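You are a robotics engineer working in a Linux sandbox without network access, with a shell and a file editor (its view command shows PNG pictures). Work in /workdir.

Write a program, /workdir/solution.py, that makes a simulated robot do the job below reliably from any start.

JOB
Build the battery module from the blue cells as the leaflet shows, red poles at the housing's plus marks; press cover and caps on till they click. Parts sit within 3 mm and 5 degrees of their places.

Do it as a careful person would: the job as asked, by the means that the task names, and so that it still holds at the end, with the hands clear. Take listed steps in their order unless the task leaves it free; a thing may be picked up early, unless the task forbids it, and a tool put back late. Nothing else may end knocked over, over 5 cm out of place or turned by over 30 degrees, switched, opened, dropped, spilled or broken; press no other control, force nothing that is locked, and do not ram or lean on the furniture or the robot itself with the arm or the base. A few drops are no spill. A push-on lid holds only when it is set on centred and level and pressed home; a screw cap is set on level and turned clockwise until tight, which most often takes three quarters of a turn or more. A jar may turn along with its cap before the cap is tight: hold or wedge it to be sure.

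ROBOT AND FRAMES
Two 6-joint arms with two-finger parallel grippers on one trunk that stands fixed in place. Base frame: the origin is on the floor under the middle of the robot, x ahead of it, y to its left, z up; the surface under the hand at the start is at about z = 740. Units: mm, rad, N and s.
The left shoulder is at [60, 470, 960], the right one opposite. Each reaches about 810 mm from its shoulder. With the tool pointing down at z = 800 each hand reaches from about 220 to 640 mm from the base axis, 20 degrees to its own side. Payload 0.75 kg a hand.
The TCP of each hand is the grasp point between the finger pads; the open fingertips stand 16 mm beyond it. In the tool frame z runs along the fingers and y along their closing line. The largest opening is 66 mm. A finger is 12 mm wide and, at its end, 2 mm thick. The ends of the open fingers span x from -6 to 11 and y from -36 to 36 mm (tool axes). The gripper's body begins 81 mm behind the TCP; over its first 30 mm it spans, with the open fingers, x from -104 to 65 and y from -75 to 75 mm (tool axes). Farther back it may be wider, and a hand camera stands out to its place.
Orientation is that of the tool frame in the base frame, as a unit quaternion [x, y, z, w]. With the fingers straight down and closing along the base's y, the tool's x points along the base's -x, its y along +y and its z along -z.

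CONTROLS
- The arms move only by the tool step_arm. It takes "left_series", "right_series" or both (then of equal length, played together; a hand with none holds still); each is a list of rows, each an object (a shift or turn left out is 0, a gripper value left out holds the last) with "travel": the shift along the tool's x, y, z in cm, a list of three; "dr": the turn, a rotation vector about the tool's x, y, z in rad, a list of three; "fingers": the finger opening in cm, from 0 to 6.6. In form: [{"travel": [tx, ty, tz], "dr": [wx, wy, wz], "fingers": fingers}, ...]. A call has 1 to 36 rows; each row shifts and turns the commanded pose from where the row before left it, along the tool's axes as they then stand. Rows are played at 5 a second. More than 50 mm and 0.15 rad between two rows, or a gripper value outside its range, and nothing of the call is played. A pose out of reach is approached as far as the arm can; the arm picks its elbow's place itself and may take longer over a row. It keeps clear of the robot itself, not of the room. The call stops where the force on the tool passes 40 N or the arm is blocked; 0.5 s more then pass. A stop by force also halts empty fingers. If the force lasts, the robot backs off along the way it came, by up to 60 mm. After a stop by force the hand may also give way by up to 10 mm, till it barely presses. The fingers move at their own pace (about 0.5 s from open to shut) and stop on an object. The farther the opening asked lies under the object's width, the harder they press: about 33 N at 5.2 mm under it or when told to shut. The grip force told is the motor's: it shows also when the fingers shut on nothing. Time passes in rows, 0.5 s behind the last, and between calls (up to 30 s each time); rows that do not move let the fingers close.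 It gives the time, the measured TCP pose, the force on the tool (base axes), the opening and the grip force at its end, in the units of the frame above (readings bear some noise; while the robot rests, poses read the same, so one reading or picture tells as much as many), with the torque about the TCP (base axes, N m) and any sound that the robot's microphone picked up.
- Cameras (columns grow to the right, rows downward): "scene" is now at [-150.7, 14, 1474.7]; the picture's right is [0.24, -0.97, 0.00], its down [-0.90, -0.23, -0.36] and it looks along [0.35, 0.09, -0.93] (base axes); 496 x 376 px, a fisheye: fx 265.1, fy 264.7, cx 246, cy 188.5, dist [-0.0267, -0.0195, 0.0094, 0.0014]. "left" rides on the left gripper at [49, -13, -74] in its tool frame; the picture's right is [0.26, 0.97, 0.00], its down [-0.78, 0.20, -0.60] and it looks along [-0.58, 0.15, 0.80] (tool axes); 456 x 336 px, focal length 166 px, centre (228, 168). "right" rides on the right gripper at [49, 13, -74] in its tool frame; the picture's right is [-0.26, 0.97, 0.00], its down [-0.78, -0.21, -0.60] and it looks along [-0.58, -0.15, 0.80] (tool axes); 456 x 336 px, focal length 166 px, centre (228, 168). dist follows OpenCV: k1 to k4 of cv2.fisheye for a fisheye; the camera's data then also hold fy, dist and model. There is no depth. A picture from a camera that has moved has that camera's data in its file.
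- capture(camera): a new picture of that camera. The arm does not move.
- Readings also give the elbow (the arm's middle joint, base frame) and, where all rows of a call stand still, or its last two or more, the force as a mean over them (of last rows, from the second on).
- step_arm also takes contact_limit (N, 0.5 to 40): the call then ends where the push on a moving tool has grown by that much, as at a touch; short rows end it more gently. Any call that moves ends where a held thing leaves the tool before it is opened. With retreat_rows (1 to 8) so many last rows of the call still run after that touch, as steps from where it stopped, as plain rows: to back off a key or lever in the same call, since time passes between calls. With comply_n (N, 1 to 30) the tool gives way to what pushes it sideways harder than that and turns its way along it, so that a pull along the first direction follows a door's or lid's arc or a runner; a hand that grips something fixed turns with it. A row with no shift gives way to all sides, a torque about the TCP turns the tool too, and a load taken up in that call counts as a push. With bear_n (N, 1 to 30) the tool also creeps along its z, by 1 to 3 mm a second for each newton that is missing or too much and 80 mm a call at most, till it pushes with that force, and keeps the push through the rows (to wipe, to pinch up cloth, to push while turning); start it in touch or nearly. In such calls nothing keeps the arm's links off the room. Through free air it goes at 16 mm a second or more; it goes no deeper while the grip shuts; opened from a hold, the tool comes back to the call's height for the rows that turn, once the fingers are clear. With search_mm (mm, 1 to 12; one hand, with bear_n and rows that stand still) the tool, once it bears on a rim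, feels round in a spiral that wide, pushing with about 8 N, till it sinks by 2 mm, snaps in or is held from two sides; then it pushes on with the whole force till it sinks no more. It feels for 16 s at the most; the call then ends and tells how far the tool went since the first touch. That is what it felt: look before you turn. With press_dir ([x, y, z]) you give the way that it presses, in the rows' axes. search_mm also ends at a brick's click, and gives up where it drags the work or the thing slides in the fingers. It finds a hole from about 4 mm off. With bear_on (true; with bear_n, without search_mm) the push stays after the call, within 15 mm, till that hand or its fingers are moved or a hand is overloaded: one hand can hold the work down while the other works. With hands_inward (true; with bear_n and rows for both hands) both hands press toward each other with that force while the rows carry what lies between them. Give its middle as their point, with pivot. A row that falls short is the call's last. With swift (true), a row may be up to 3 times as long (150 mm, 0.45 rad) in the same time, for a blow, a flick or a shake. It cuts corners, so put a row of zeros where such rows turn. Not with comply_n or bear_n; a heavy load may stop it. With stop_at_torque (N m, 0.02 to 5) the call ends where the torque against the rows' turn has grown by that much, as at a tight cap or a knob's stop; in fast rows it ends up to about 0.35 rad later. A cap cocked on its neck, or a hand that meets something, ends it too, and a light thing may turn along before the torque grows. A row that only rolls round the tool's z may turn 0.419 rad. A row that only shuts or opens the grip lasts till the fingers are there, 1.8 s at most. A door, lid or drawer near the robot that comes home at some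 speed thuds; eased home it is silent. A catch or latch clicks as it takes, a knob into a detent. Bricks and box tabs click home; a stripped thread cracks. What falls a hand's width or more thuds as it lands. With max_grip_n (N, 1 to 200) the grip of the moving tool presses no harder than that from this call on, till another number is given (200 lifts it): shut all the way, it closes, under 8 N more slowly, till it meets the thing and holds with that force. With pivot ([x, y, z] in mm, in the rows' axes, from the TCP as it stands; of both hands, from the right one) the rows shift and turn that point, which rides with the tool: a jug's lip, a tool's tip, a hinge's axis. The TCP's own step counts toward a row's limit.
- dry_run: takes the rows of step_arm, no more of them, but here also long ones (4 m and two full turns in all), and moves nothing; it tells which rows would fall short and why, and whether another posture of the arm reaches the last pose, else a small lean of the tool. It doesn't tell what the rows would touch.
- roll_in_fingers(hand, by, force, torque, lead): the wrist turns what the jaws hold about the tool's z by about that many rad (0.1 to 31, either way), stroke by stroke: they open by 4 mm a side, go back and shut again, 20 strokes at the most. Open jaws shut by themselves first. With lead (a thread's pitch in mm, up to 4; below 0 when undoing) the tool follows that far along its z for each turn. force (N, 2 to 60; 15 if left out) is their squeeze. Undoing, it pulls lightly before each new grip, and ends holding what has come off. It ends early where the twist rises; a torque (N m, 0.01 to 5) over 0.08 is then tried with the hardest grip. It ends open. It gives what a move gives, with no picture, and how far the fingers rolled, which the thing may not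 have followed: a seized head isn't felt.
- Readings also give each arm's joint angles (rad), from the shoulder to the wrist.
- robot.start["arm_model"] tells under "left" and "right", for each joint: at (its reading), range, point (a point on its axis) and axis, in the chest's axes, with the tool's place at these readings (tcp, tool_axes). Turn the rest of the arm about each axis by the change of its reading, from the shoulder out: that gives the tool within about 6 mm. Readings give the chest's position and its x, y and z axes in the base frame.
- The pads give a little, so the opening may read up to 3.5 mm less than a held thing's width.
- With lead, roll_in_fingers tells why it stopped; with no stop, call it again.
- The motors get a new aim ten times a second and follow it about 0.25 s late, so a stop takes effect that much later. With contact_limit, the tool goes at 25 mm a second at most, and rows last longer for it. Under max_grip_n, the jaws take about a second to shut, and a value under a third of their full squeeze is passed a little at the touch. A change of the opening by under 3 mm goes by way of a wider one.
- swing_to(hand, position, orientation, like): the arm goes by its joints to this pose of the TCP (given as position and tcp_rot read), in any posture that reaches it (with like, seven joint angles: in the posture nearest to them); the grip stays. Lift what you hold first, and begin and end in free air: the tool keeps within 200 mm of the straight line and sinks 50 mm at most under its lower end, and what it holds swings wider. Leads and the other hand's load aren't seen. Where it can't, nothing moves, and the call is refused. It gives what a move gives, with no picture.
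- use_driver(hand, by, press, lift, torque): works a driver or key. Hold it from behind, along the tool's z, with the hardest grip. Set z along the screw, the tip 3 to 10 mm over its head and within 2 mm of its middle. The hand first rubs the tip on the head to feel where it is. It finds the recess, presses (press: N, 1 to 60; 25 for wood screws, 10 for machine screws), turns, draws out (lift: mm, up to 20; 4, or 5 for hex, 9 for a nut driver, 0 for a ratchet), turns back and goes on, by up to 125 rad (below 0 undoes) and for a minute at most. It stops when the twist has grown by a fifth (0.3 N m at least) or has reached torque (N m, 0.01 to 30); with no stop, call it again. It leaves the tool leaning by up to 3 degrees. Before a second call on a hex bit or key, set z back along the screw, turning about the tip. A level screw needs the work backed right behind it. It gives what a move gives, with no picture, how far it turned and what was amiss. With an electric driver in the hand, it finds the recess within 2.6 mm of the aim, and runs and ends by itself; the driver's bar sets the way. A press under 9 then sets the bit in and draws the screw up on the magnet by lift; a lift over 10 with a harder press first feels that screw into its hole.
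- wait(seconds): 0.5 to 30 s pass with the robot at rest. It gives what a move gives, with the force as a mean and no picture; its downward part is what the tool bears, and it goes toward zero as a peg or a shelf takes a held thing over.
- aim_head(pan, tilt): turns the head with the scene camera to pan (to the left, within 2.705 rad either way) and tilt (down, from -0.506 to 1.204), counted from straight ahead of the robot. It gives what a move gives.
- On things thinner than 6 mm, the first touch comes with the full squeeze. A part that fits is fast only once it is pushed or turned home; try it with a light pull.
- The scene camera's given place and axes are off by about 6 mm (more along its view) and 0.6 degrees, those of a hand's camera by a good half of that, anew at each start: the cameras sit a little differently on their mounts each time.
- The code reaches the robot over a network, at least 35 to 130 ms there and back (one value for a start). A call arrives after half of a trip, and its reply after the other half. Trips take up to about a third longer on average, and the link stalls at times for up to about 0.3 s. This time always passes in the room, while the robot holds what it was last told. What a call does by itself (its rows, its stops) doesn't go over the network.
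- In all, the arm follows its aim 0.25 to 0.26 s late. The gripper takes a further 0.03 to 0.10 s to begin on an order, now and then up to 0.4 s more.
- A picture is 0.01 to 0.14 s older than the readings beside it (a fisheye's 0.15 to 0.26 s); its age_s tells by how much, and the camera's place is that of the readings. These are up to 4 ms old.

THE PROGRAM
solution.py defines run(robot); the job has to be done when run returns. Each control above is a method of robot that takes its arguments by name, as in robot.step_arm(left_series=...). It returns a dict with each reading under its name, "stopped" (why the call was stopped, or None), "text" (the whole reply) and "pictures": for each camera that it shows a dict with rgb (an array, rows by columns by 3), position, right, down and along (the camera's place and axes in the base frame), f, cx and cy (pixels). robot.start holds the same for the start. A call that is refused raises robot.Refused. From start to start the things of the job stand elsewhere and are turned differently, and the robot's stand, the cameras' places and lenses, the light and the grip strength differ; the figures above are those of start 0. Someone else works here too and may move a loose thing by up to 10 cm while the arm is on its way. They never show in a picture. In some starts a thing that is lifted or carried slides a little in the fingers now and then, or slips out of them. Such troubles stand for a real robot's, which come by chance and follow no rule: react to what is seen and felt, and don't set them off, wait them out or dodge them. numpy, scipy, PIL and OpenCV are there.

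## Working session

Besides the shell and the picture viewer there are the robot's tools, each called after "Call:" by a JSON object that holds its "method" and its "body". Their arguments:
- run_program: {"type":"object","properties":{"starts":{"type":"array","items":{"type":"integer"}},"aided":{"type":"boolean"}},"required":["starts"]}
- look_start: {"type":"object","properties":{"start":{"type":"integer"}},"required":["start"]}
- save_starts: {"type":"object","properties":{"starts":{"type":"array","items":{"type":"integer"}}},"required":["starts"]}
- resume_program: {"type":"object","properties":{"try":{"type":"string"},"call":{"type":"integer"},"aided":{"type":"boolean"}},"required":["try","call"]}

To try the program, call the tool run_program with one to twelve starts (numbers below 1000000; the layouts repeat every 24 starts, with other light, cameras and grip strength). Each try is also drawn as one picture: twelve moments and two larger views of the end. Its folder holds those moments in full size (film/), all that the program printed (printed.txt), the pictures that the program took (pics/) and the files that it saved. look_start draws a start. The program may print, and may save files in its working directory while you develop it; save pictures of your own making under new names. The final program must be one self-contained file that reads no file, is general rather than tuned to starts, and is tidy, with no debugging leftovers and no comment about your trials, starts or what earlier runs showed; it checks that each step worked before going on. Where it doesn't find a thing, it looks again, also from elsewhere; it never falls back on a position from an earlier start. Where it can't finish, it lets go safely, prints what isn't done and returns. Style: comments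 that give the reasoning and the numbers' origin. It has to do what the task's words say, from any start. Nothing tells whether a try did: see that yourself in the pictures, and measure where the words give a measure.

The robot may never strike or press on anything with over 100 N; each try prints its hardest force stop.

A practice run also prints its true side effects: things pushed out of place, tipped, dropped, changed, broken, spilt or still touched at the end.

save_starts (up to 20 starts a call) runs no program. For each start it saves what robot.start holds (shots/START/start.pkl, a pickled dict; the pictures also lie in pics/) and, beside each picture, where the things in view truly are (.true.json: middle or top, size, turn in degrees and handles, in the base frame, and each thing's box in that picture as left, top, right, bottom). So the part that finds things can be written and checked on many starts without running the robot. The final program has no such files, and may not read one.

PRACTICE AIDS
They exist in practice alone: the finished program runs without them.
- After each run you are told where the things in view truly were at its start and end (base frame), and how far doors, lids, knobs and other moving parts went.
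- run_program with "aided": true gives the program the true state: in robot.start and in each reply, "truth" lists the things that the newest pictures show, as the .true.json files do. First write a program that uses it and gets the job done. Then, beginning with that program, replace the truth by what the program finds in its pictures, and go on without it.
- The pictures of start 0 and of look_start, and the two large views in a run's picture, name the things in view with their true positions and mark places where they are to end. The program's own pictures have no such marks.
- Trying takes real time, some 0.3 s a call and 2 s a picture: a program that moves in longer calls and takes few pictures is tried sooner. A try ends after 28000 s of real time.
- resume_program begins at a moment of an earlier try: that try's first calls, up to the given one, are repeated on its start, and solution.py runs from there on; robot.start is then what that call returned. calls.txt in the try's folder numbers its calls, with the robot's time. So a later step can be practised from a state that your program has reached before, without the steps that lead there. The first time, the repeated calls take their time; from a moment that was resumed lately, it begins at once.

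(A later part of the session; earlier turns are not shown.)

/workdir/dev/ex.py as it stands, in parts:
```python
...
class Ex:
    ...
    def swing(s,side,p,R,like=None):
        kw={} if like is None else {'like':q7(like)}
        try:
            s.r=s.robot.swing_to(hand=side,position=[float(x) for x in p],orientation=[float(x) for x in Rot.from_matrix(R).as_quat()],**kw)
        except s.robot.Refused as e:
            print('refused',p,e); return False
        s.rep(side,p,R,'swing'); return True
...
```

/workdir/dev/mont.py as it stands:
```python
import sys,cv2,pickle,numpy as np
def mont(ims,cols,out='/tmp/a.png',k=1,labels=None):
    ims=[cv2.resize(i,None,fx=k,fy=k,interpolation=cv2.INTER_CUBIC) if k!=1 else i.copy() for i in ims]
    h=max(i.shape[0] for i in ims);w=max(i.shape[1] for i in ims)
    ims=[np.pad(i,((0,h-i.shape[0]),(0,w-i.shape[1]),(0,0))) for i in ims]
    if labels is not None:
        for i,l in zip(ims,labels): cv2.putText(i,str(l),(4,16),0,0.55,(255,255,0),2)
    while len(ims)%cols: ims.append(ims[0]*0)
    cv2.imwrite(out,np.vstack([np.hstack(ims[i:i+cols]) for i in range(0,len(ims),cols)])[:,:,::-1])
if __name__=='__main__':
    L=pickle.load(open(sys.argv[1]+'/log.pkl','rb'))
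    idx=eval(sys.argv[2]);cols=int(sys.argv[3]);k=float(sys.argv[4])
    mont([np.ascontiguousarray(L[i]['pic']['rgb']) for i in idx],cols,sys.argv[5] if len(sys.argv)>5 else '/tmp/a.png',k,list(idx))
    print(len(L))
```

View /tmp/a.png

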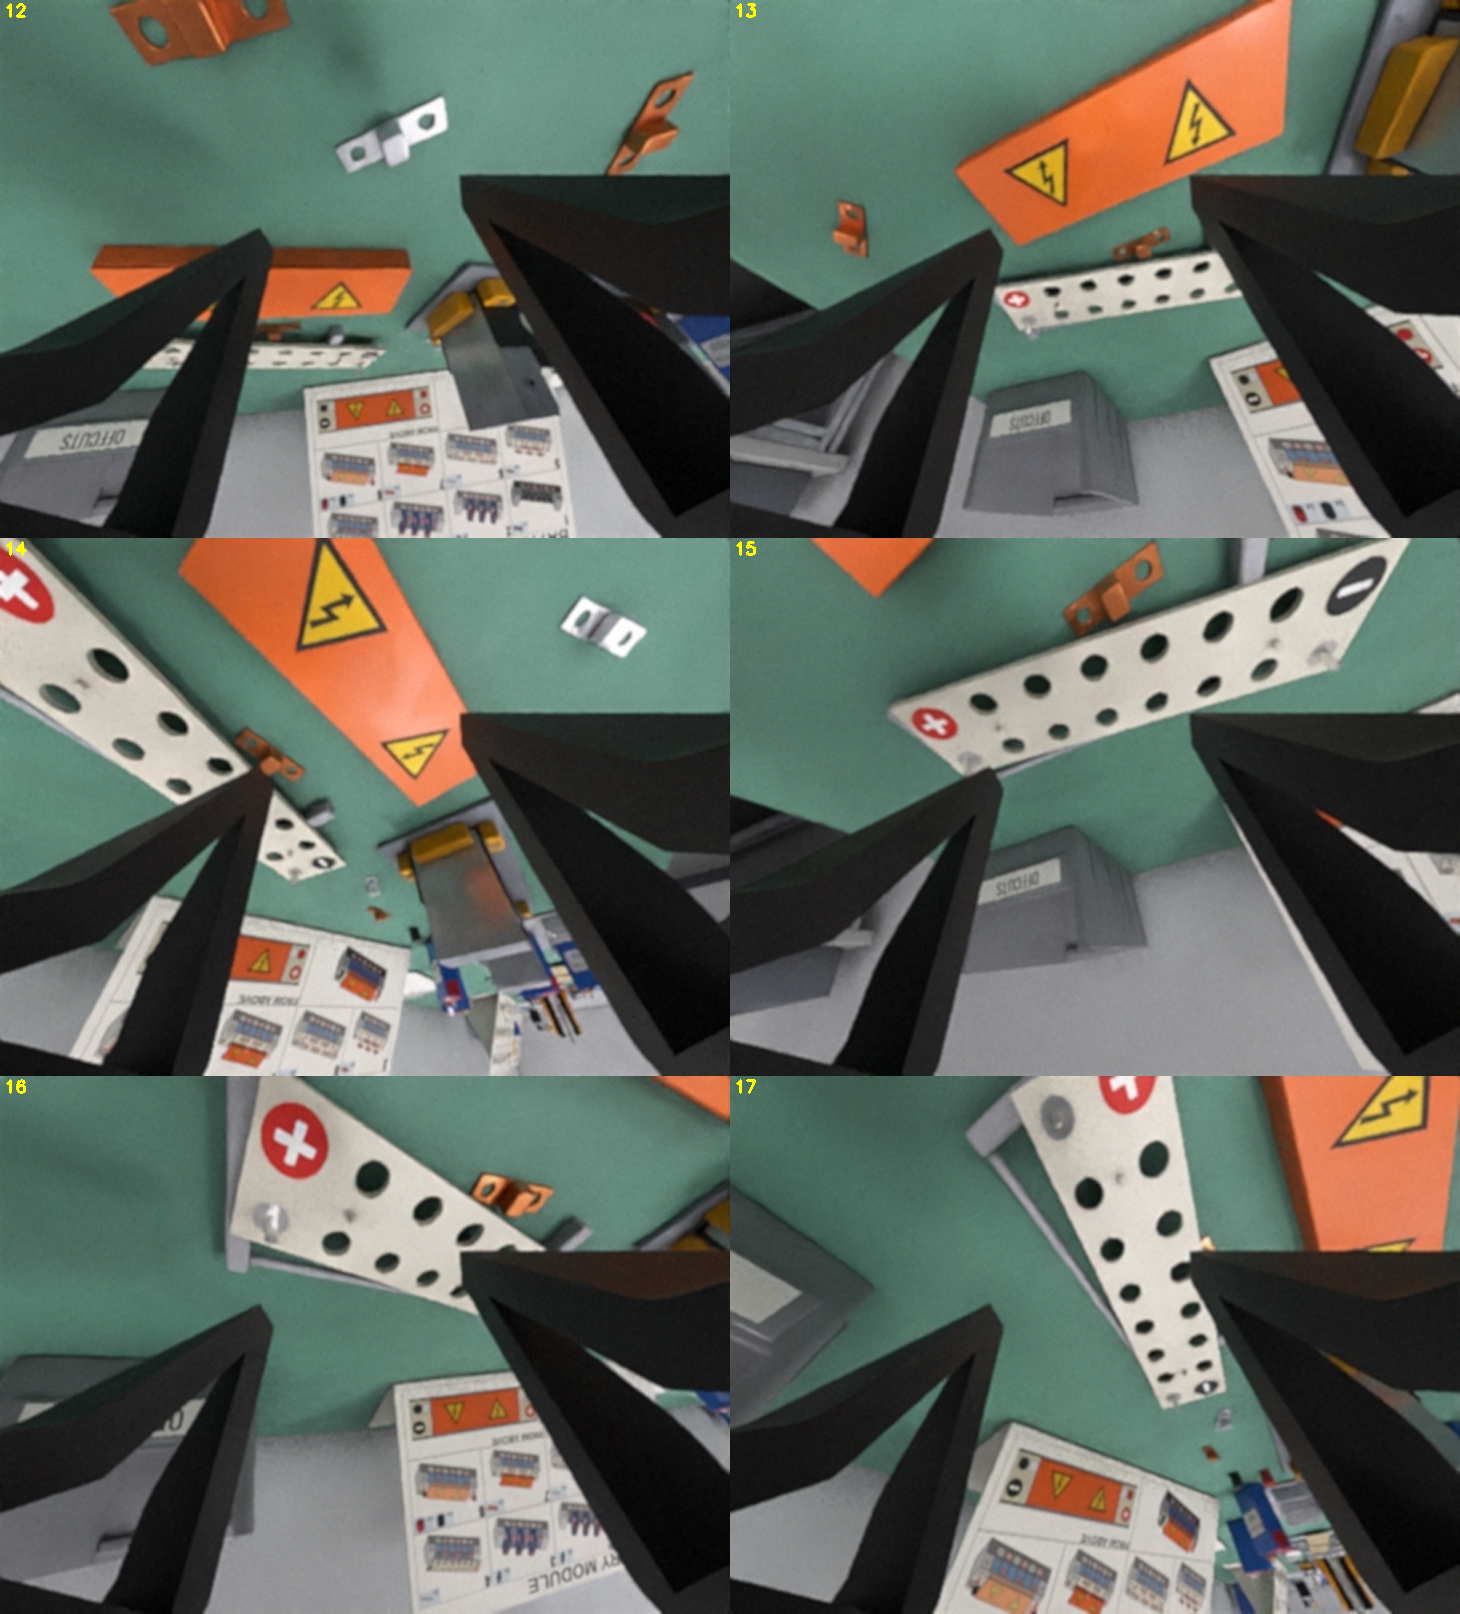

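View /tmp/b.png

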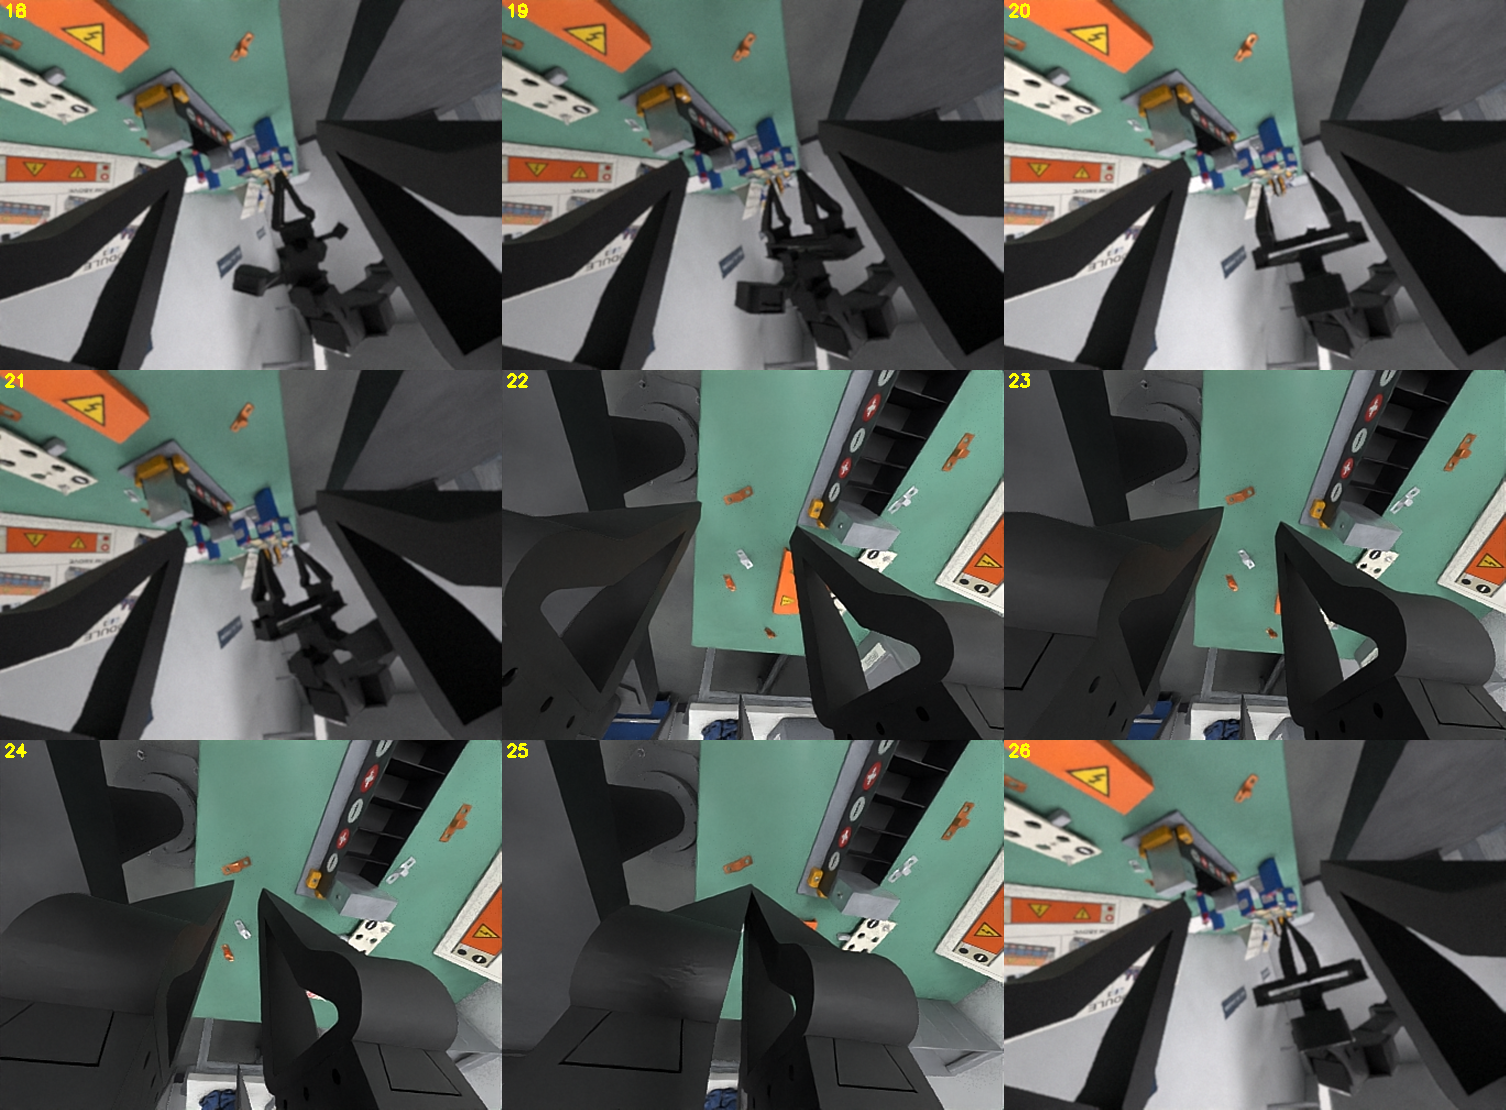

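```bash
cd /workdir
cat > dev/vis0.py <<'E'
import numpy as np, cv2
from scipy.spatial import ConvexHull
from scipy.spatial.transform import Rotation as Rot
def frame(R=np.eye(3),p=(0,0,0)):
    T=np.eye(4);T[:3,:3]=R;T[:3,3]=p;return T
def inv(T): return frame(T[:3,:3].T,-T[:3,:3].T@T[:3,3])
def apply(T,P): return np.asarray(P)@T[:3,:3].T+T[:3,3]
def twist(v): return frame(Rot.from_rotvec(v[3:]).as_matrix(),v[:3])
def untwist(T): return np.r_[T[:3,3],Rot.from_matrix(T[:3,:3]).as_rotvec()]
(OTHER,MAT,BLUE,RED,BLACK,METAL,COPPER,CREAM,ORANGE,YELLOW,WHITE,FINGER,HOLE)=range(13)
PAINT=np.array([[90,90,90],[90,140,115],[30,70,160],[200,40,45],[30,30,30],[160,160,170],[190,100,50],[220,215,195],[235,110,50],[230,185,30],[210,210,210],[15,15,15],[0,0,0]])
def box(x,y,z): return np.array([(a,b,c) for a in x for b in y for c in z],float)
def disc(x,y,r,z,n=16,r2=None):
    a=np.arange(n)*2*np.pi/n
    k=2/(1+np.cos(np.pi/n))
    return np.array([(x+k*rr*np.cos(t),y+k*rr*np.sin(t),c) for c,rr in zip(z,(r,r2 or r)) for t in a])
class Model:
    def __init__(s,solids):
        verts,edges,planes=[],[],[];n=0
        for pts,_ in solids:
            h=ConvexHull(pts)
            eq=h.equations
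            for i,(tri,nb) in enumerate(zip(h.simplices,h.neighbors)):
                for k in range(3):
                    if nb[k]>i and eq[i,:3]@eq[nb[k],:3]<0.9995: edges.append(np.delete(tri,k)+n)
            planes.append(eq[np.unique(eq.round(4),axis=0,return_index=True)[1]])
            verts.append(pts);n+=len(pts)
        s.verts=np.vstack(verts);s.edges=np.array(edges)
        m=max(map(len,planes))
        s.planes=np.array([np.vstack([p]+[p[:1]]*(m-len(p))) for p in planes])
        s.centres=np.array([(v.min(0)+v.max(0))/2 for v in verts])
        s.radii=np.array([np.linalg.norm(v-c,axis=1).max() for v,c in zip(verts,s.centres)])
        s.paint=np.array([c for _,c in solids])
    def cast(s,o,d):
        N=len(d);c=s.centres-o
        b=d@c.T
        ray,sol=np.nonzero((b*b>(c*c).sum(1)-s.radii**2)&(b>-s.radii))
        T=np.full(N,np.inf);P=np.zeros(N,int);NN=np.zeros((N,3))
        if not len(ray): return T,P,NN
        pl=s.planes[sol]
        den=np.einsum('npk,nk->np',pl[:,:,:3],d[ray]);den[np.abs(den)<1e-9]=1e-9
        t=-(s.planes[:,:,:3]@o+s.planes[:,:,3])[sol]/den
        tin=np.where(den<0,t,-np.inf);tout=np.where(den>0,t,np.inf)
        k=np.arange(len(ray));fi=tin.argmax(1);fo=tout.argmin(1)
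        t0=tin[k,fi];t1=tout[k,fo];nr=pl[k,fi,:3]
        hit=(t0<t1)&(t0>0)
        void=hit&(s.paint[sol]==HOLE)
        if void.any():
            h0=np.full(N,np.inf);h1=np.zeros(N);hn=np.zeros((N,3))
            h0[ray[void]]=t0[void];h1[ray[void]]=t1[void];hn[ray[void]]=-pl[k,fo,:3][void]
            cut=(sol==0)&(t0>=h0[ray])&(t0<h1[ray])
            t0=np.where(cut,h1[ray],t0);nr[cut]=hn[ray[cut]]
            hit&=(t0<t1)&(s.paint[sol]!=HOLE)
        i=np.nonzero(hit)[0];i=i[np.argsort(-t0[i])]
        T[ray[i]]=t0[i];P[ray[i]]=s.paint[sol[i]];NN[ray[i]]=nr[i]
        return T,P,NN
class View:
    def __init__(s,pic):
        s.rgb=pic['rgb'];s.h,s.w=s.rgb.shape[:2]
        s.f=np.array([pic['f'],pic.get('fy',pic['f'])]);s.c=np.array([pic['cx'],pic['cy']])-0.5
        s.dist=pic.get('dist') if pic.get('model')=='fisheye' else None
        R=Rot.from_matrix(np.array([pic['right'],pic['down'],pic['along']]).T).as_matrix()
        s.read=frame(R,pic['position']);s.pose=s.read.copy()
        s.img=np.sqrt(s.rgb.astype(np.float32)+6)*16
    def project(s,v):
        if s.dist is None: return v[...,:2]/np.maximum(v[...,2:],1)*s.f+s.c
        r=np.linalg.norm(v[...,:2],axis=-1,keepdims=True)+1e-9;t=np.arctan2(r,v[...,2:])
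        return v[...,:2]/r*t*np.polyval(np.r_[s.dist[::-1],1],t*t)*s.f+s.c
    def rays(s,uv):
        x=(uv-s.c)/s.f
        if s.dist is None: d=np.concatenate([x,np.ones_like(x[...,:1])],-1)
        else:
            rd=np.linalg.norm(x,axis=-1,keepdims=True)+1e-9;t=rd
            for _ in range(6): t=rd/np.polyval(np.r_[s.dist[::-1],1],t*t)
            d=np.concatenate([x/rd*np.sin(t),np.cos(t)],-1)
        return d/np.linalg.norm(d,axis=-1,keepdims=True)
def cast(scene,d):
    """scene: list of (model, pose in camera)"""
    N=len(d);T=np.full(N,np.inf);P=np.zeros(N,int);NN=np.zeros((N,3));W=np.full(N,-1)
    for i,(m,X) in enumerate(scene):
        t,p,n=m.cast(inv(X)[:3,3],d@X[:3,:3])
        k=t<T
        T[k]=t[k];P[k]=p[k];NN[k]=n[k]@X[:3,:3].T;W[k]=i
    return T,P,NN,W
def edge_points(view,scene,i,step=3.,gap=1.8):
    m,X=scene[i]
    V=apply(X,m.verts);e=m.edges[(V[m.edges][:,:,2]>10).all(1)]
    uv=view.project(V)
    n=np.clip(np.linalg.norm(uv[e[:,0]]-uv[e[:,1]],axis=1)/step,0,80)
    tot=np.floor(np.cumsum(n)+.5).astype(int);n=np.diff(np.r_[0,tot])
    k=np.repeat(np.arange(len(e)),n);fr=((np.arange(n.sum())-np.repeat(tot-n,n)+.5)/n[k])[:,None]
    e=e[k];A,B=V[e[:,0]],V[e[:,1]];Pc=A+fr*(B-A)
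    uv=view.project(Pc);t=view.project(Pc+1e-3*(B-A))-uv;t/=np.linalg.norm(t,axis=1,keepdims=True)+1e-12
    nr=np.c_[-t[:,1],t[:,0]]
    ok=((uv>3)&(uv<[view.w-4,view.h-4])).all(1)
    ok[ok]=cast(scene,view.rays(uv[ok]))[0]>np.linalg.norm(Pc[ok],axis=1)-.3
    e,fr,Pc,uv,nr=e[ok],fr[ok],Pc[ok],uv[ok],nr[ok]
    off=np.array([-gap,-.3,.3,gap])
    T,P,NN,W=cast(scene,view.rays((uv+off[:,None,None]*nr).reshape(-1,2)))
    T,P,NN=T.reshape(4,-1),P.reshape(4,-1),NN.reshape(4,-1,3)
    crease=((NN[1]*NN[2]).sum(1)<.7)&((NN[0]*NN[1]).sum(1)>.9)&((NN[2]*NN[3]).sum(1)>.9)
    ok=(P[0]==P[1])&(P[2]==P[3])&((P[1]!=P[2])|crease)
    return dict(e=e[ok],fr=fr[ok],P=apply(inv(X),Pc[ok]),uv=uv[ok],n=nr[ok],a=P[1][ok],b=P[2][ok])
def measure(view,E,reach):
    s=np.arange(-reach-2,reach+2.1,.5)
    uv,nr=E['uv'],E['n'];tg=np.c_[nr[:,1],-nr[:,0]]
    G=(uv[:,None]+s[None,:,None]*nr[:,None]).astype(np.float32)
    prof=sum(cv2.remap(view.img,G+(k*tg[:,None]).astype(np.float32),None,cv2.INTER_LINEAR,borderMode=cv2.BORDER_REPLICATE) for k in(-1,0,1))/3
    g=np.linalg.norm(prof[:,3:]-prof[:,:-3],axis=2);sg=(s[3:]+s[:-3])/2
    peak=(g[:,1:-1]>=g[:,2:])&(g[:,1:-1]>g[:,:-2])
    sc=np.where(peak,np.sqrt(g[:,1:-1]),0)*np.exp(-.5*(sg[1:-1]/reach)**2)
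    j=sc.argmax(1)+1;k=np.arange(len(j))
    a,b,c=g[k,j-1],g[k,j],g[k,j+1]
    off=sg[j]+.25*(a-c)/np.minimum(a-2*b+c,-1e-6)
    return np.clip(off,-reach-2,reach+2),np.where(sc.max(1)>0,np.clip((b-6)/25,0,1),0)
def overlay(view,scene,idx=None,k=3,crop=None):
    im=cv2.resize(view.rgb,None,fx=k,fy=k,interpolation=cv2.INTER_CUBIC)
    for i in (range(len(scene)) if idx is None else idx):
        E=edge_points(view,scene,i,step=1.5,gap=.31)
        for u in E['uv']: cv2.circle(im,tuple(np.round(((u+.5)*k-.5)*4).astype(int)),2,(255,255,0),-1,cv2.LINE_AA,2)
    if crop is not None: im=im[crop[1]*k:crop[3]*k,crop[0]*k:crop[2]*k]
    return im
E
cat > dev/models0.py <<'E'
from vis0 import *
D=dict(pitch=28.6,cell_h=88,cell_x=13,cell_y=29,pole_y=17,pad_x=11.5,pad_y0=5.5,pad_y1=28,pad_h=1,col_r=6,col_h=3,stud_r=2.5,cell_top=101,side_x=9,side_z0=66,side_z1=85,
 h_x=118.5,h_y=32.5,wall=2.5,wall_h=42,blk_x=87,blk_y=29,blk_x1=116,h_top=94,div_t=.75,div_h=42,floor=3,mark_r=12.5,mark_z=21,mark_p=28.6,
 pl_x=127,pl_y=52,
 c_x=118.5,c_y=29,c_t=3,hole_r=5,cs_x=100,cs_y=17,cm_r=12,cm_x=101,cm_y=14,cc_r=6,cc_h=2,c_top=18,cs_r=2.5,peg_x=71,peg_r=1.5,peg_h=10,ch_p=28.6,ch_y=17,
 s_x=22.5,s_y=6.5,s_t=2,s_hx=14.3,s_hr=3.3,s_bx=5,s_top=11,s_bx2=4,
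 v_x=83,v_y=29,v_h=16,v_t=2,tr_x=41,tr_w=23,tr_a=20,tr_b=20,
 cap_r=8,cap_h=20)
pm=lambda a:(-a,a)
def cell(d):
    H=d['cell_h'];S=[(box(pm(d['cell_x']),pm(d['cell_y']),(0,H)),BLUE),(box(pm(d['side_x']),(-d['cell_y']-.1,-20),(d['side_z0'],d['side_z1'])),RED)]
    for s,c,m in((-1,RED,METAL),(1,BLACK,COPPER)):
        S+=[(box(pm(d['pad_x']),(s*d['pad_y0'],s*d['pad_y1']),(H-1,H+d['pad_h'])),c),
            (disc(0,s*d['pole_y'],d['col_r'],(H,H+d['col_h'])),m),(disc(0,s*d['pole_y'],d['stud_r'],(H,d['cell_top']),8),METAL)]
    return S
def housing(d):
    X,Y,w=d['h_x'],d['h_y'],d['wall']
    S=[(box(pm(X),pm(Y),(0,d['floor'])),BLACK),(box(pm(d['pl_x']),pm(d['pl_y']),(-6,0)),METAL)]
    for s in(-1,1):
        S+=[(box(pm(X),(s*Y,s*(Y-w)),(0,d['wall_h'])),BLACK),(box((s*d['blk_x'],s*d['blk_x1']),pm(d['blk_y']),(0,d['h_top'])),METAL)]
    for k in range(-2,3): S.append((box((k*d['pitch']-d['div_t'],k*d['pitch']+d['div_t']),pm(Y-1),(0,d['div_h'])),BLACK))
    for k in range(6): S.append((disc((k-2.5)*d['mark_p'],d['mark_z'],d['mark_r'],(-Y-.1,-Y+.5),24)[:,[0,2,1]],WHITE if k%2 else RED))
    return S
def carrier(d):
    t=d['c_t'];S=[(box(pm(d['c_x']),pm(d['c_y']),(0,t)),CREAM)]
    for k in range(6):
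        for s in(-1,1): S.append((disc((k-2.5)*d['ch_p'],s*d['ch_y'],d['hole_r'],(-.01,t+.01)),HOLE))
    for s,c in((-1,RED),(1,BLACK)):
        S+=[(disc(s*d['cm_x'],d['cm_y'],d['cm_r'],(t-1,t+.1),24),c),(disc(s*d['cs_x'],-d['cs_y'],d['cc_r'],(1,t+d['cc_h'])),METAL),
            (disc(s*d['cs_x'],-d['cs_y'],d['cs_r'],(1,d['c_top']),8),METAL),(disc(s*d['peg_x'],0,d['peg_r'],(1,d['peg_h']),8),CREAM)]
    return S
def strap(d,c=COPPER):
    t=d['s_t'];y=pm(d['s_y'])
    return [(box(pm(d['s_x']),y,(0,t)),c),(np.vstack([box(pm(d['s_bx']),y,(1,)),box(pm(d['s_bx2']),y,(d['s_top'],))]),c)]+[(disc(s*d['s_hx'],0,d['s_hr'],(-.01,t+.01)),HOLE) for s in(-1,1)]
def cover(d):
    X,Y,H,t=d['v_x'],d['v_y'],d['v_h'],d['v_t'];S=[(box(pm(X),pm(Y),(H-t,H)),ORANGE)]
    for s in(-1,1):
        S+=[(box(pm(X),(s*Y,s*(Y-t)),(0,H-.5)),ORANGE),(np.array([(s*x,s*y,z) for x,y in((d['tr_x']-d['tr_w'],-d['tr_a']),(d['tr_x']+d['tr_w'],-d['tr_a']),(d['tr_x'],d['tr_b'])) for z in(H-1,H+.1)]),YELLOW)]
    return S
def cap(d,c=RED): return [(disc(0,0,d['cap_r'],(0,d['cap_h']),20),c)]
BUILD={'blue cell':cell,'module housing':housing,'busbar carrier':carrier,'copper strap':strap,'silver strap':lambda d:strap(d,METAL),'busbar cover':cover,'red pole cap':cap,'black pole cap':lambda d:cap(d,BLACK)}
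def truth_pose(t):
    return frame(Rot.from_euler('z',t['yaw'],degrees=True).as_matrix(),[t['centre'][0],t['centre'][1],t['foot_top_z'][0]])
TABLE=Model([(box((230,900),(-500,900),(700,740)),MAT)])
E
cat > dev/t1.py <<'E'
import pickle,sys
from models0 import *
from mont import mont
L=pickle.load(open('../runs/006_start3/log.pkl','rb'))
things={}
for l in L:
    for t in l['truth']: things[(t['name'],tuple(t['centre']))]=t
print(len(things))
M={n:Model(b(D)) for n,b in BUILD.items()}
ims=[]
for i in (0,4,7,9,15,17):
    v=View(L[i]['pic'])
    sc=[(M[t['name']],inv(v.pose)@truth_pose(t)) for t in things.values()]+[(TABLE,inv(v.pose))]
    ims.append(overlay(v,sc,range(len(sc)-1),k=2))
mont(ims,2,k=.8)
E
cd dev; time python3 t1.py
```

```text
19Traceback (most recent call last):
  File "/workdir/dev/t1.py", line 13, in <module>
    sc=[(M[t['name']],inv(v.pose)@truth_pose(t)) for t in things.values()]+[(TABLE,inv(v.pose))]
         ~^^^^^^^^^^^
KeyError: 'mica strip'

real	0m0.492s
user	0m0.538s
sys	0m0.066s
```

View /tmp/a.png

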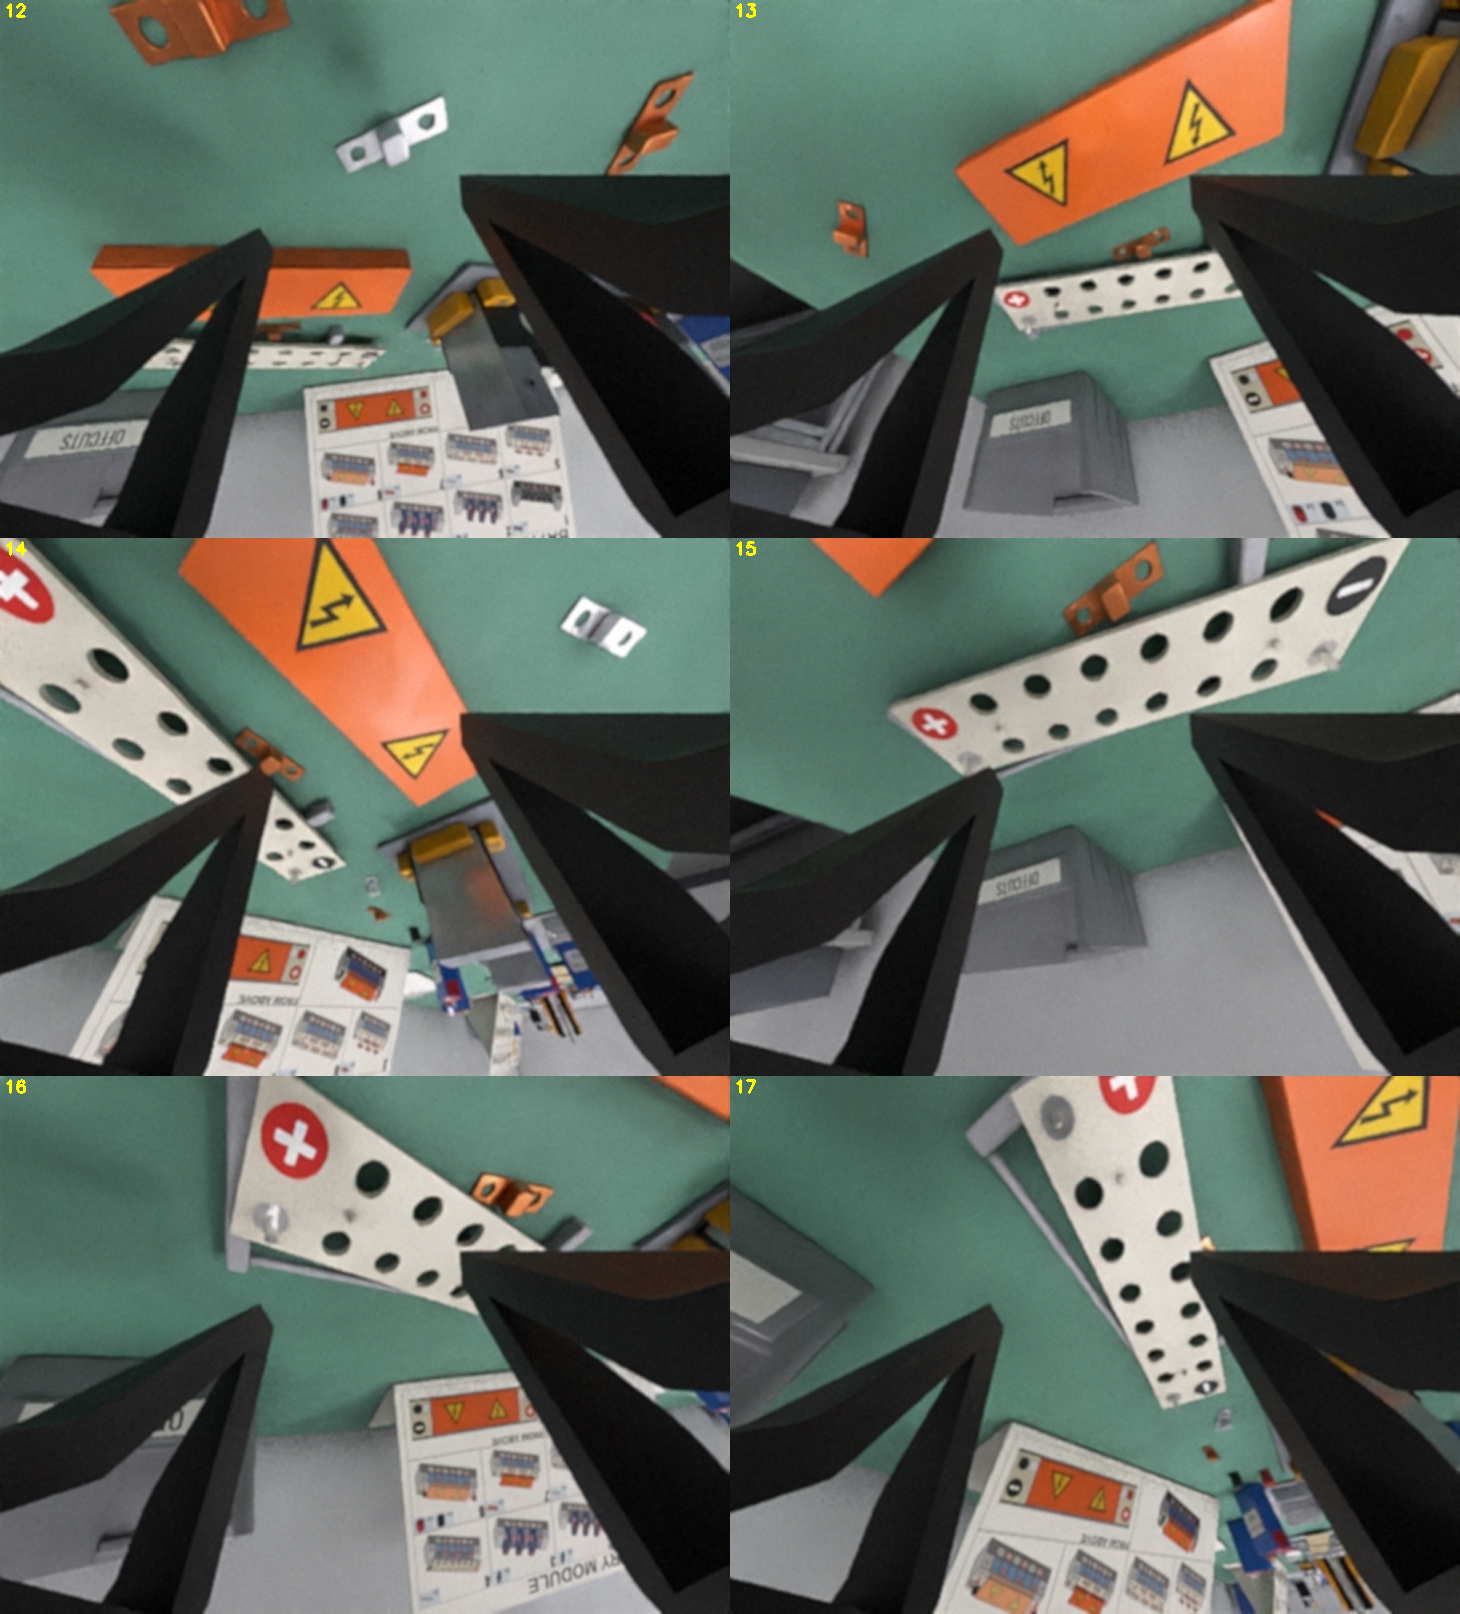

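```bash
cd /workdir/dev; sed -i "s/    for t in l\['truth'\]: things/    for t in l['truth']:\n        if t['name'] not in BUILD: print(t); continue\n        things/" t1.py; time python3 t1.py | sort | uniq
```

```text
18
{'name': 'mica strip', 'centre': [425.0, 865.0, 751.0], 'size': [148.0, 52.0, 3.0], 'yaw': -90.0, 'tilt': 0, 'foot_top_z': [750.0, 753.0]}
real	0m1.150s
user	0m1.195s
sys	0m0.167s
```

View /tmp/a.png

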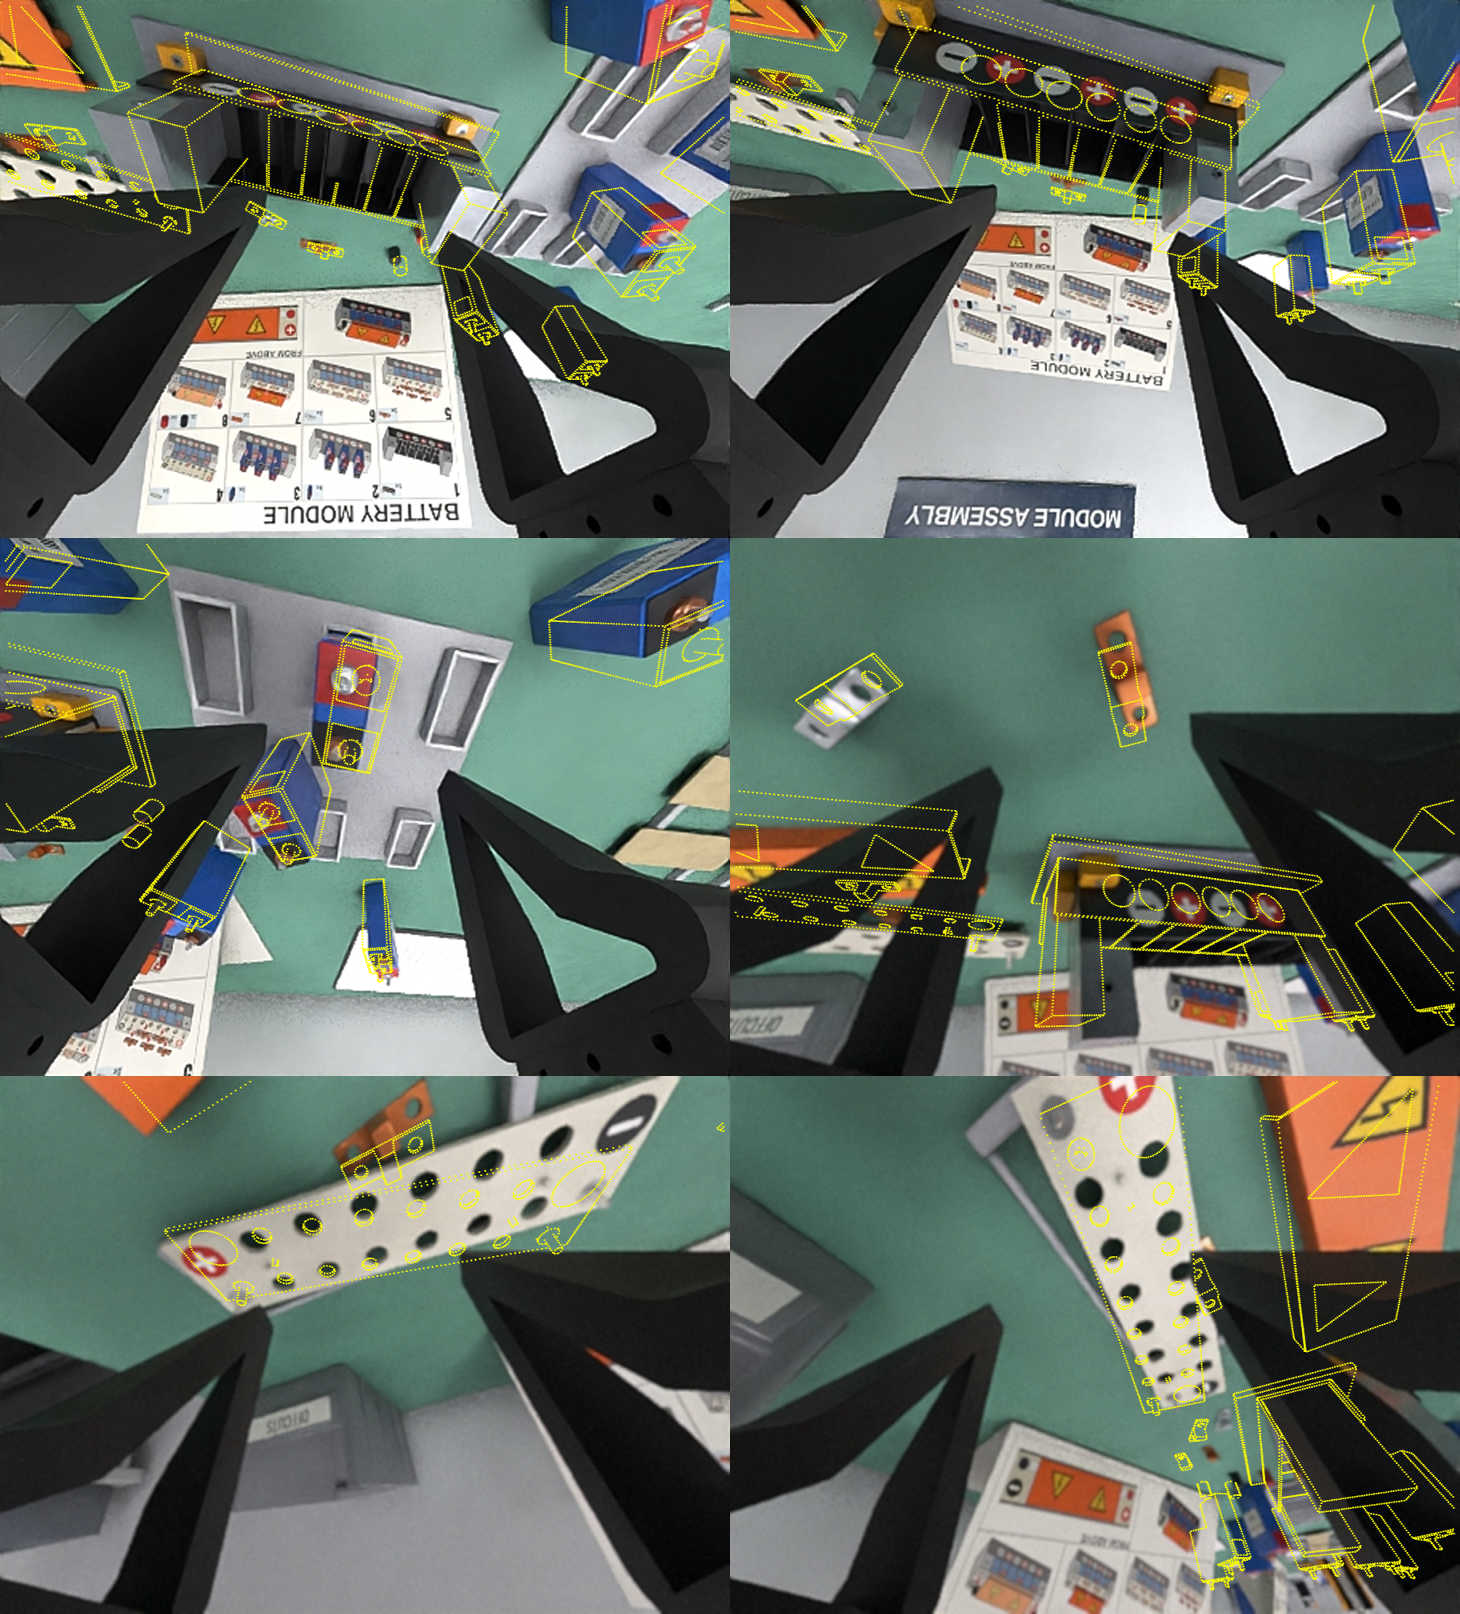

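```bash
cd /workdir/dev; cat > t2.py <<'E'
import pickle,sys,cv2,numpy as np
from mont import mont
L=pickle.load(open('../runs/006_start3/log.pkl','rb'))
ims=[]
for i in (7,22,23,24):
    im=L[i]['pic']['rgb'].astype(float)
    im=(255*(im/255)**.5).astype(np.uint8)
    x0,y0=130,90
    im=cv2.resize(im[y0:y0+130,x0:x0+190],None,fx=4,fy=4,interpolation=cv2.INTER_CUBIC)
    for x in range(x0,x0+190,10):
        cv2.line(im,((x-x0)*4+2,0),((x-x0)*4+2,6),(255,255,0)); 
        if x%20==0: cv2.putText(im,str(x),((x-x0)*4-10,18),0,.4,(255,255,0))
    for y in range(y0,y0+130,10):
        cv2.line(im,(0,(y-y0)*4+2),(6,(y-y0)*4+2),(255,255,0)); cv2.putText(im,str(y),(8,(y-y0)*4+6),0,.4,(255,255,0))
    ims.append(im)
mont(ims,2)
E
python3 t2.py
```

```text
(no output)
```

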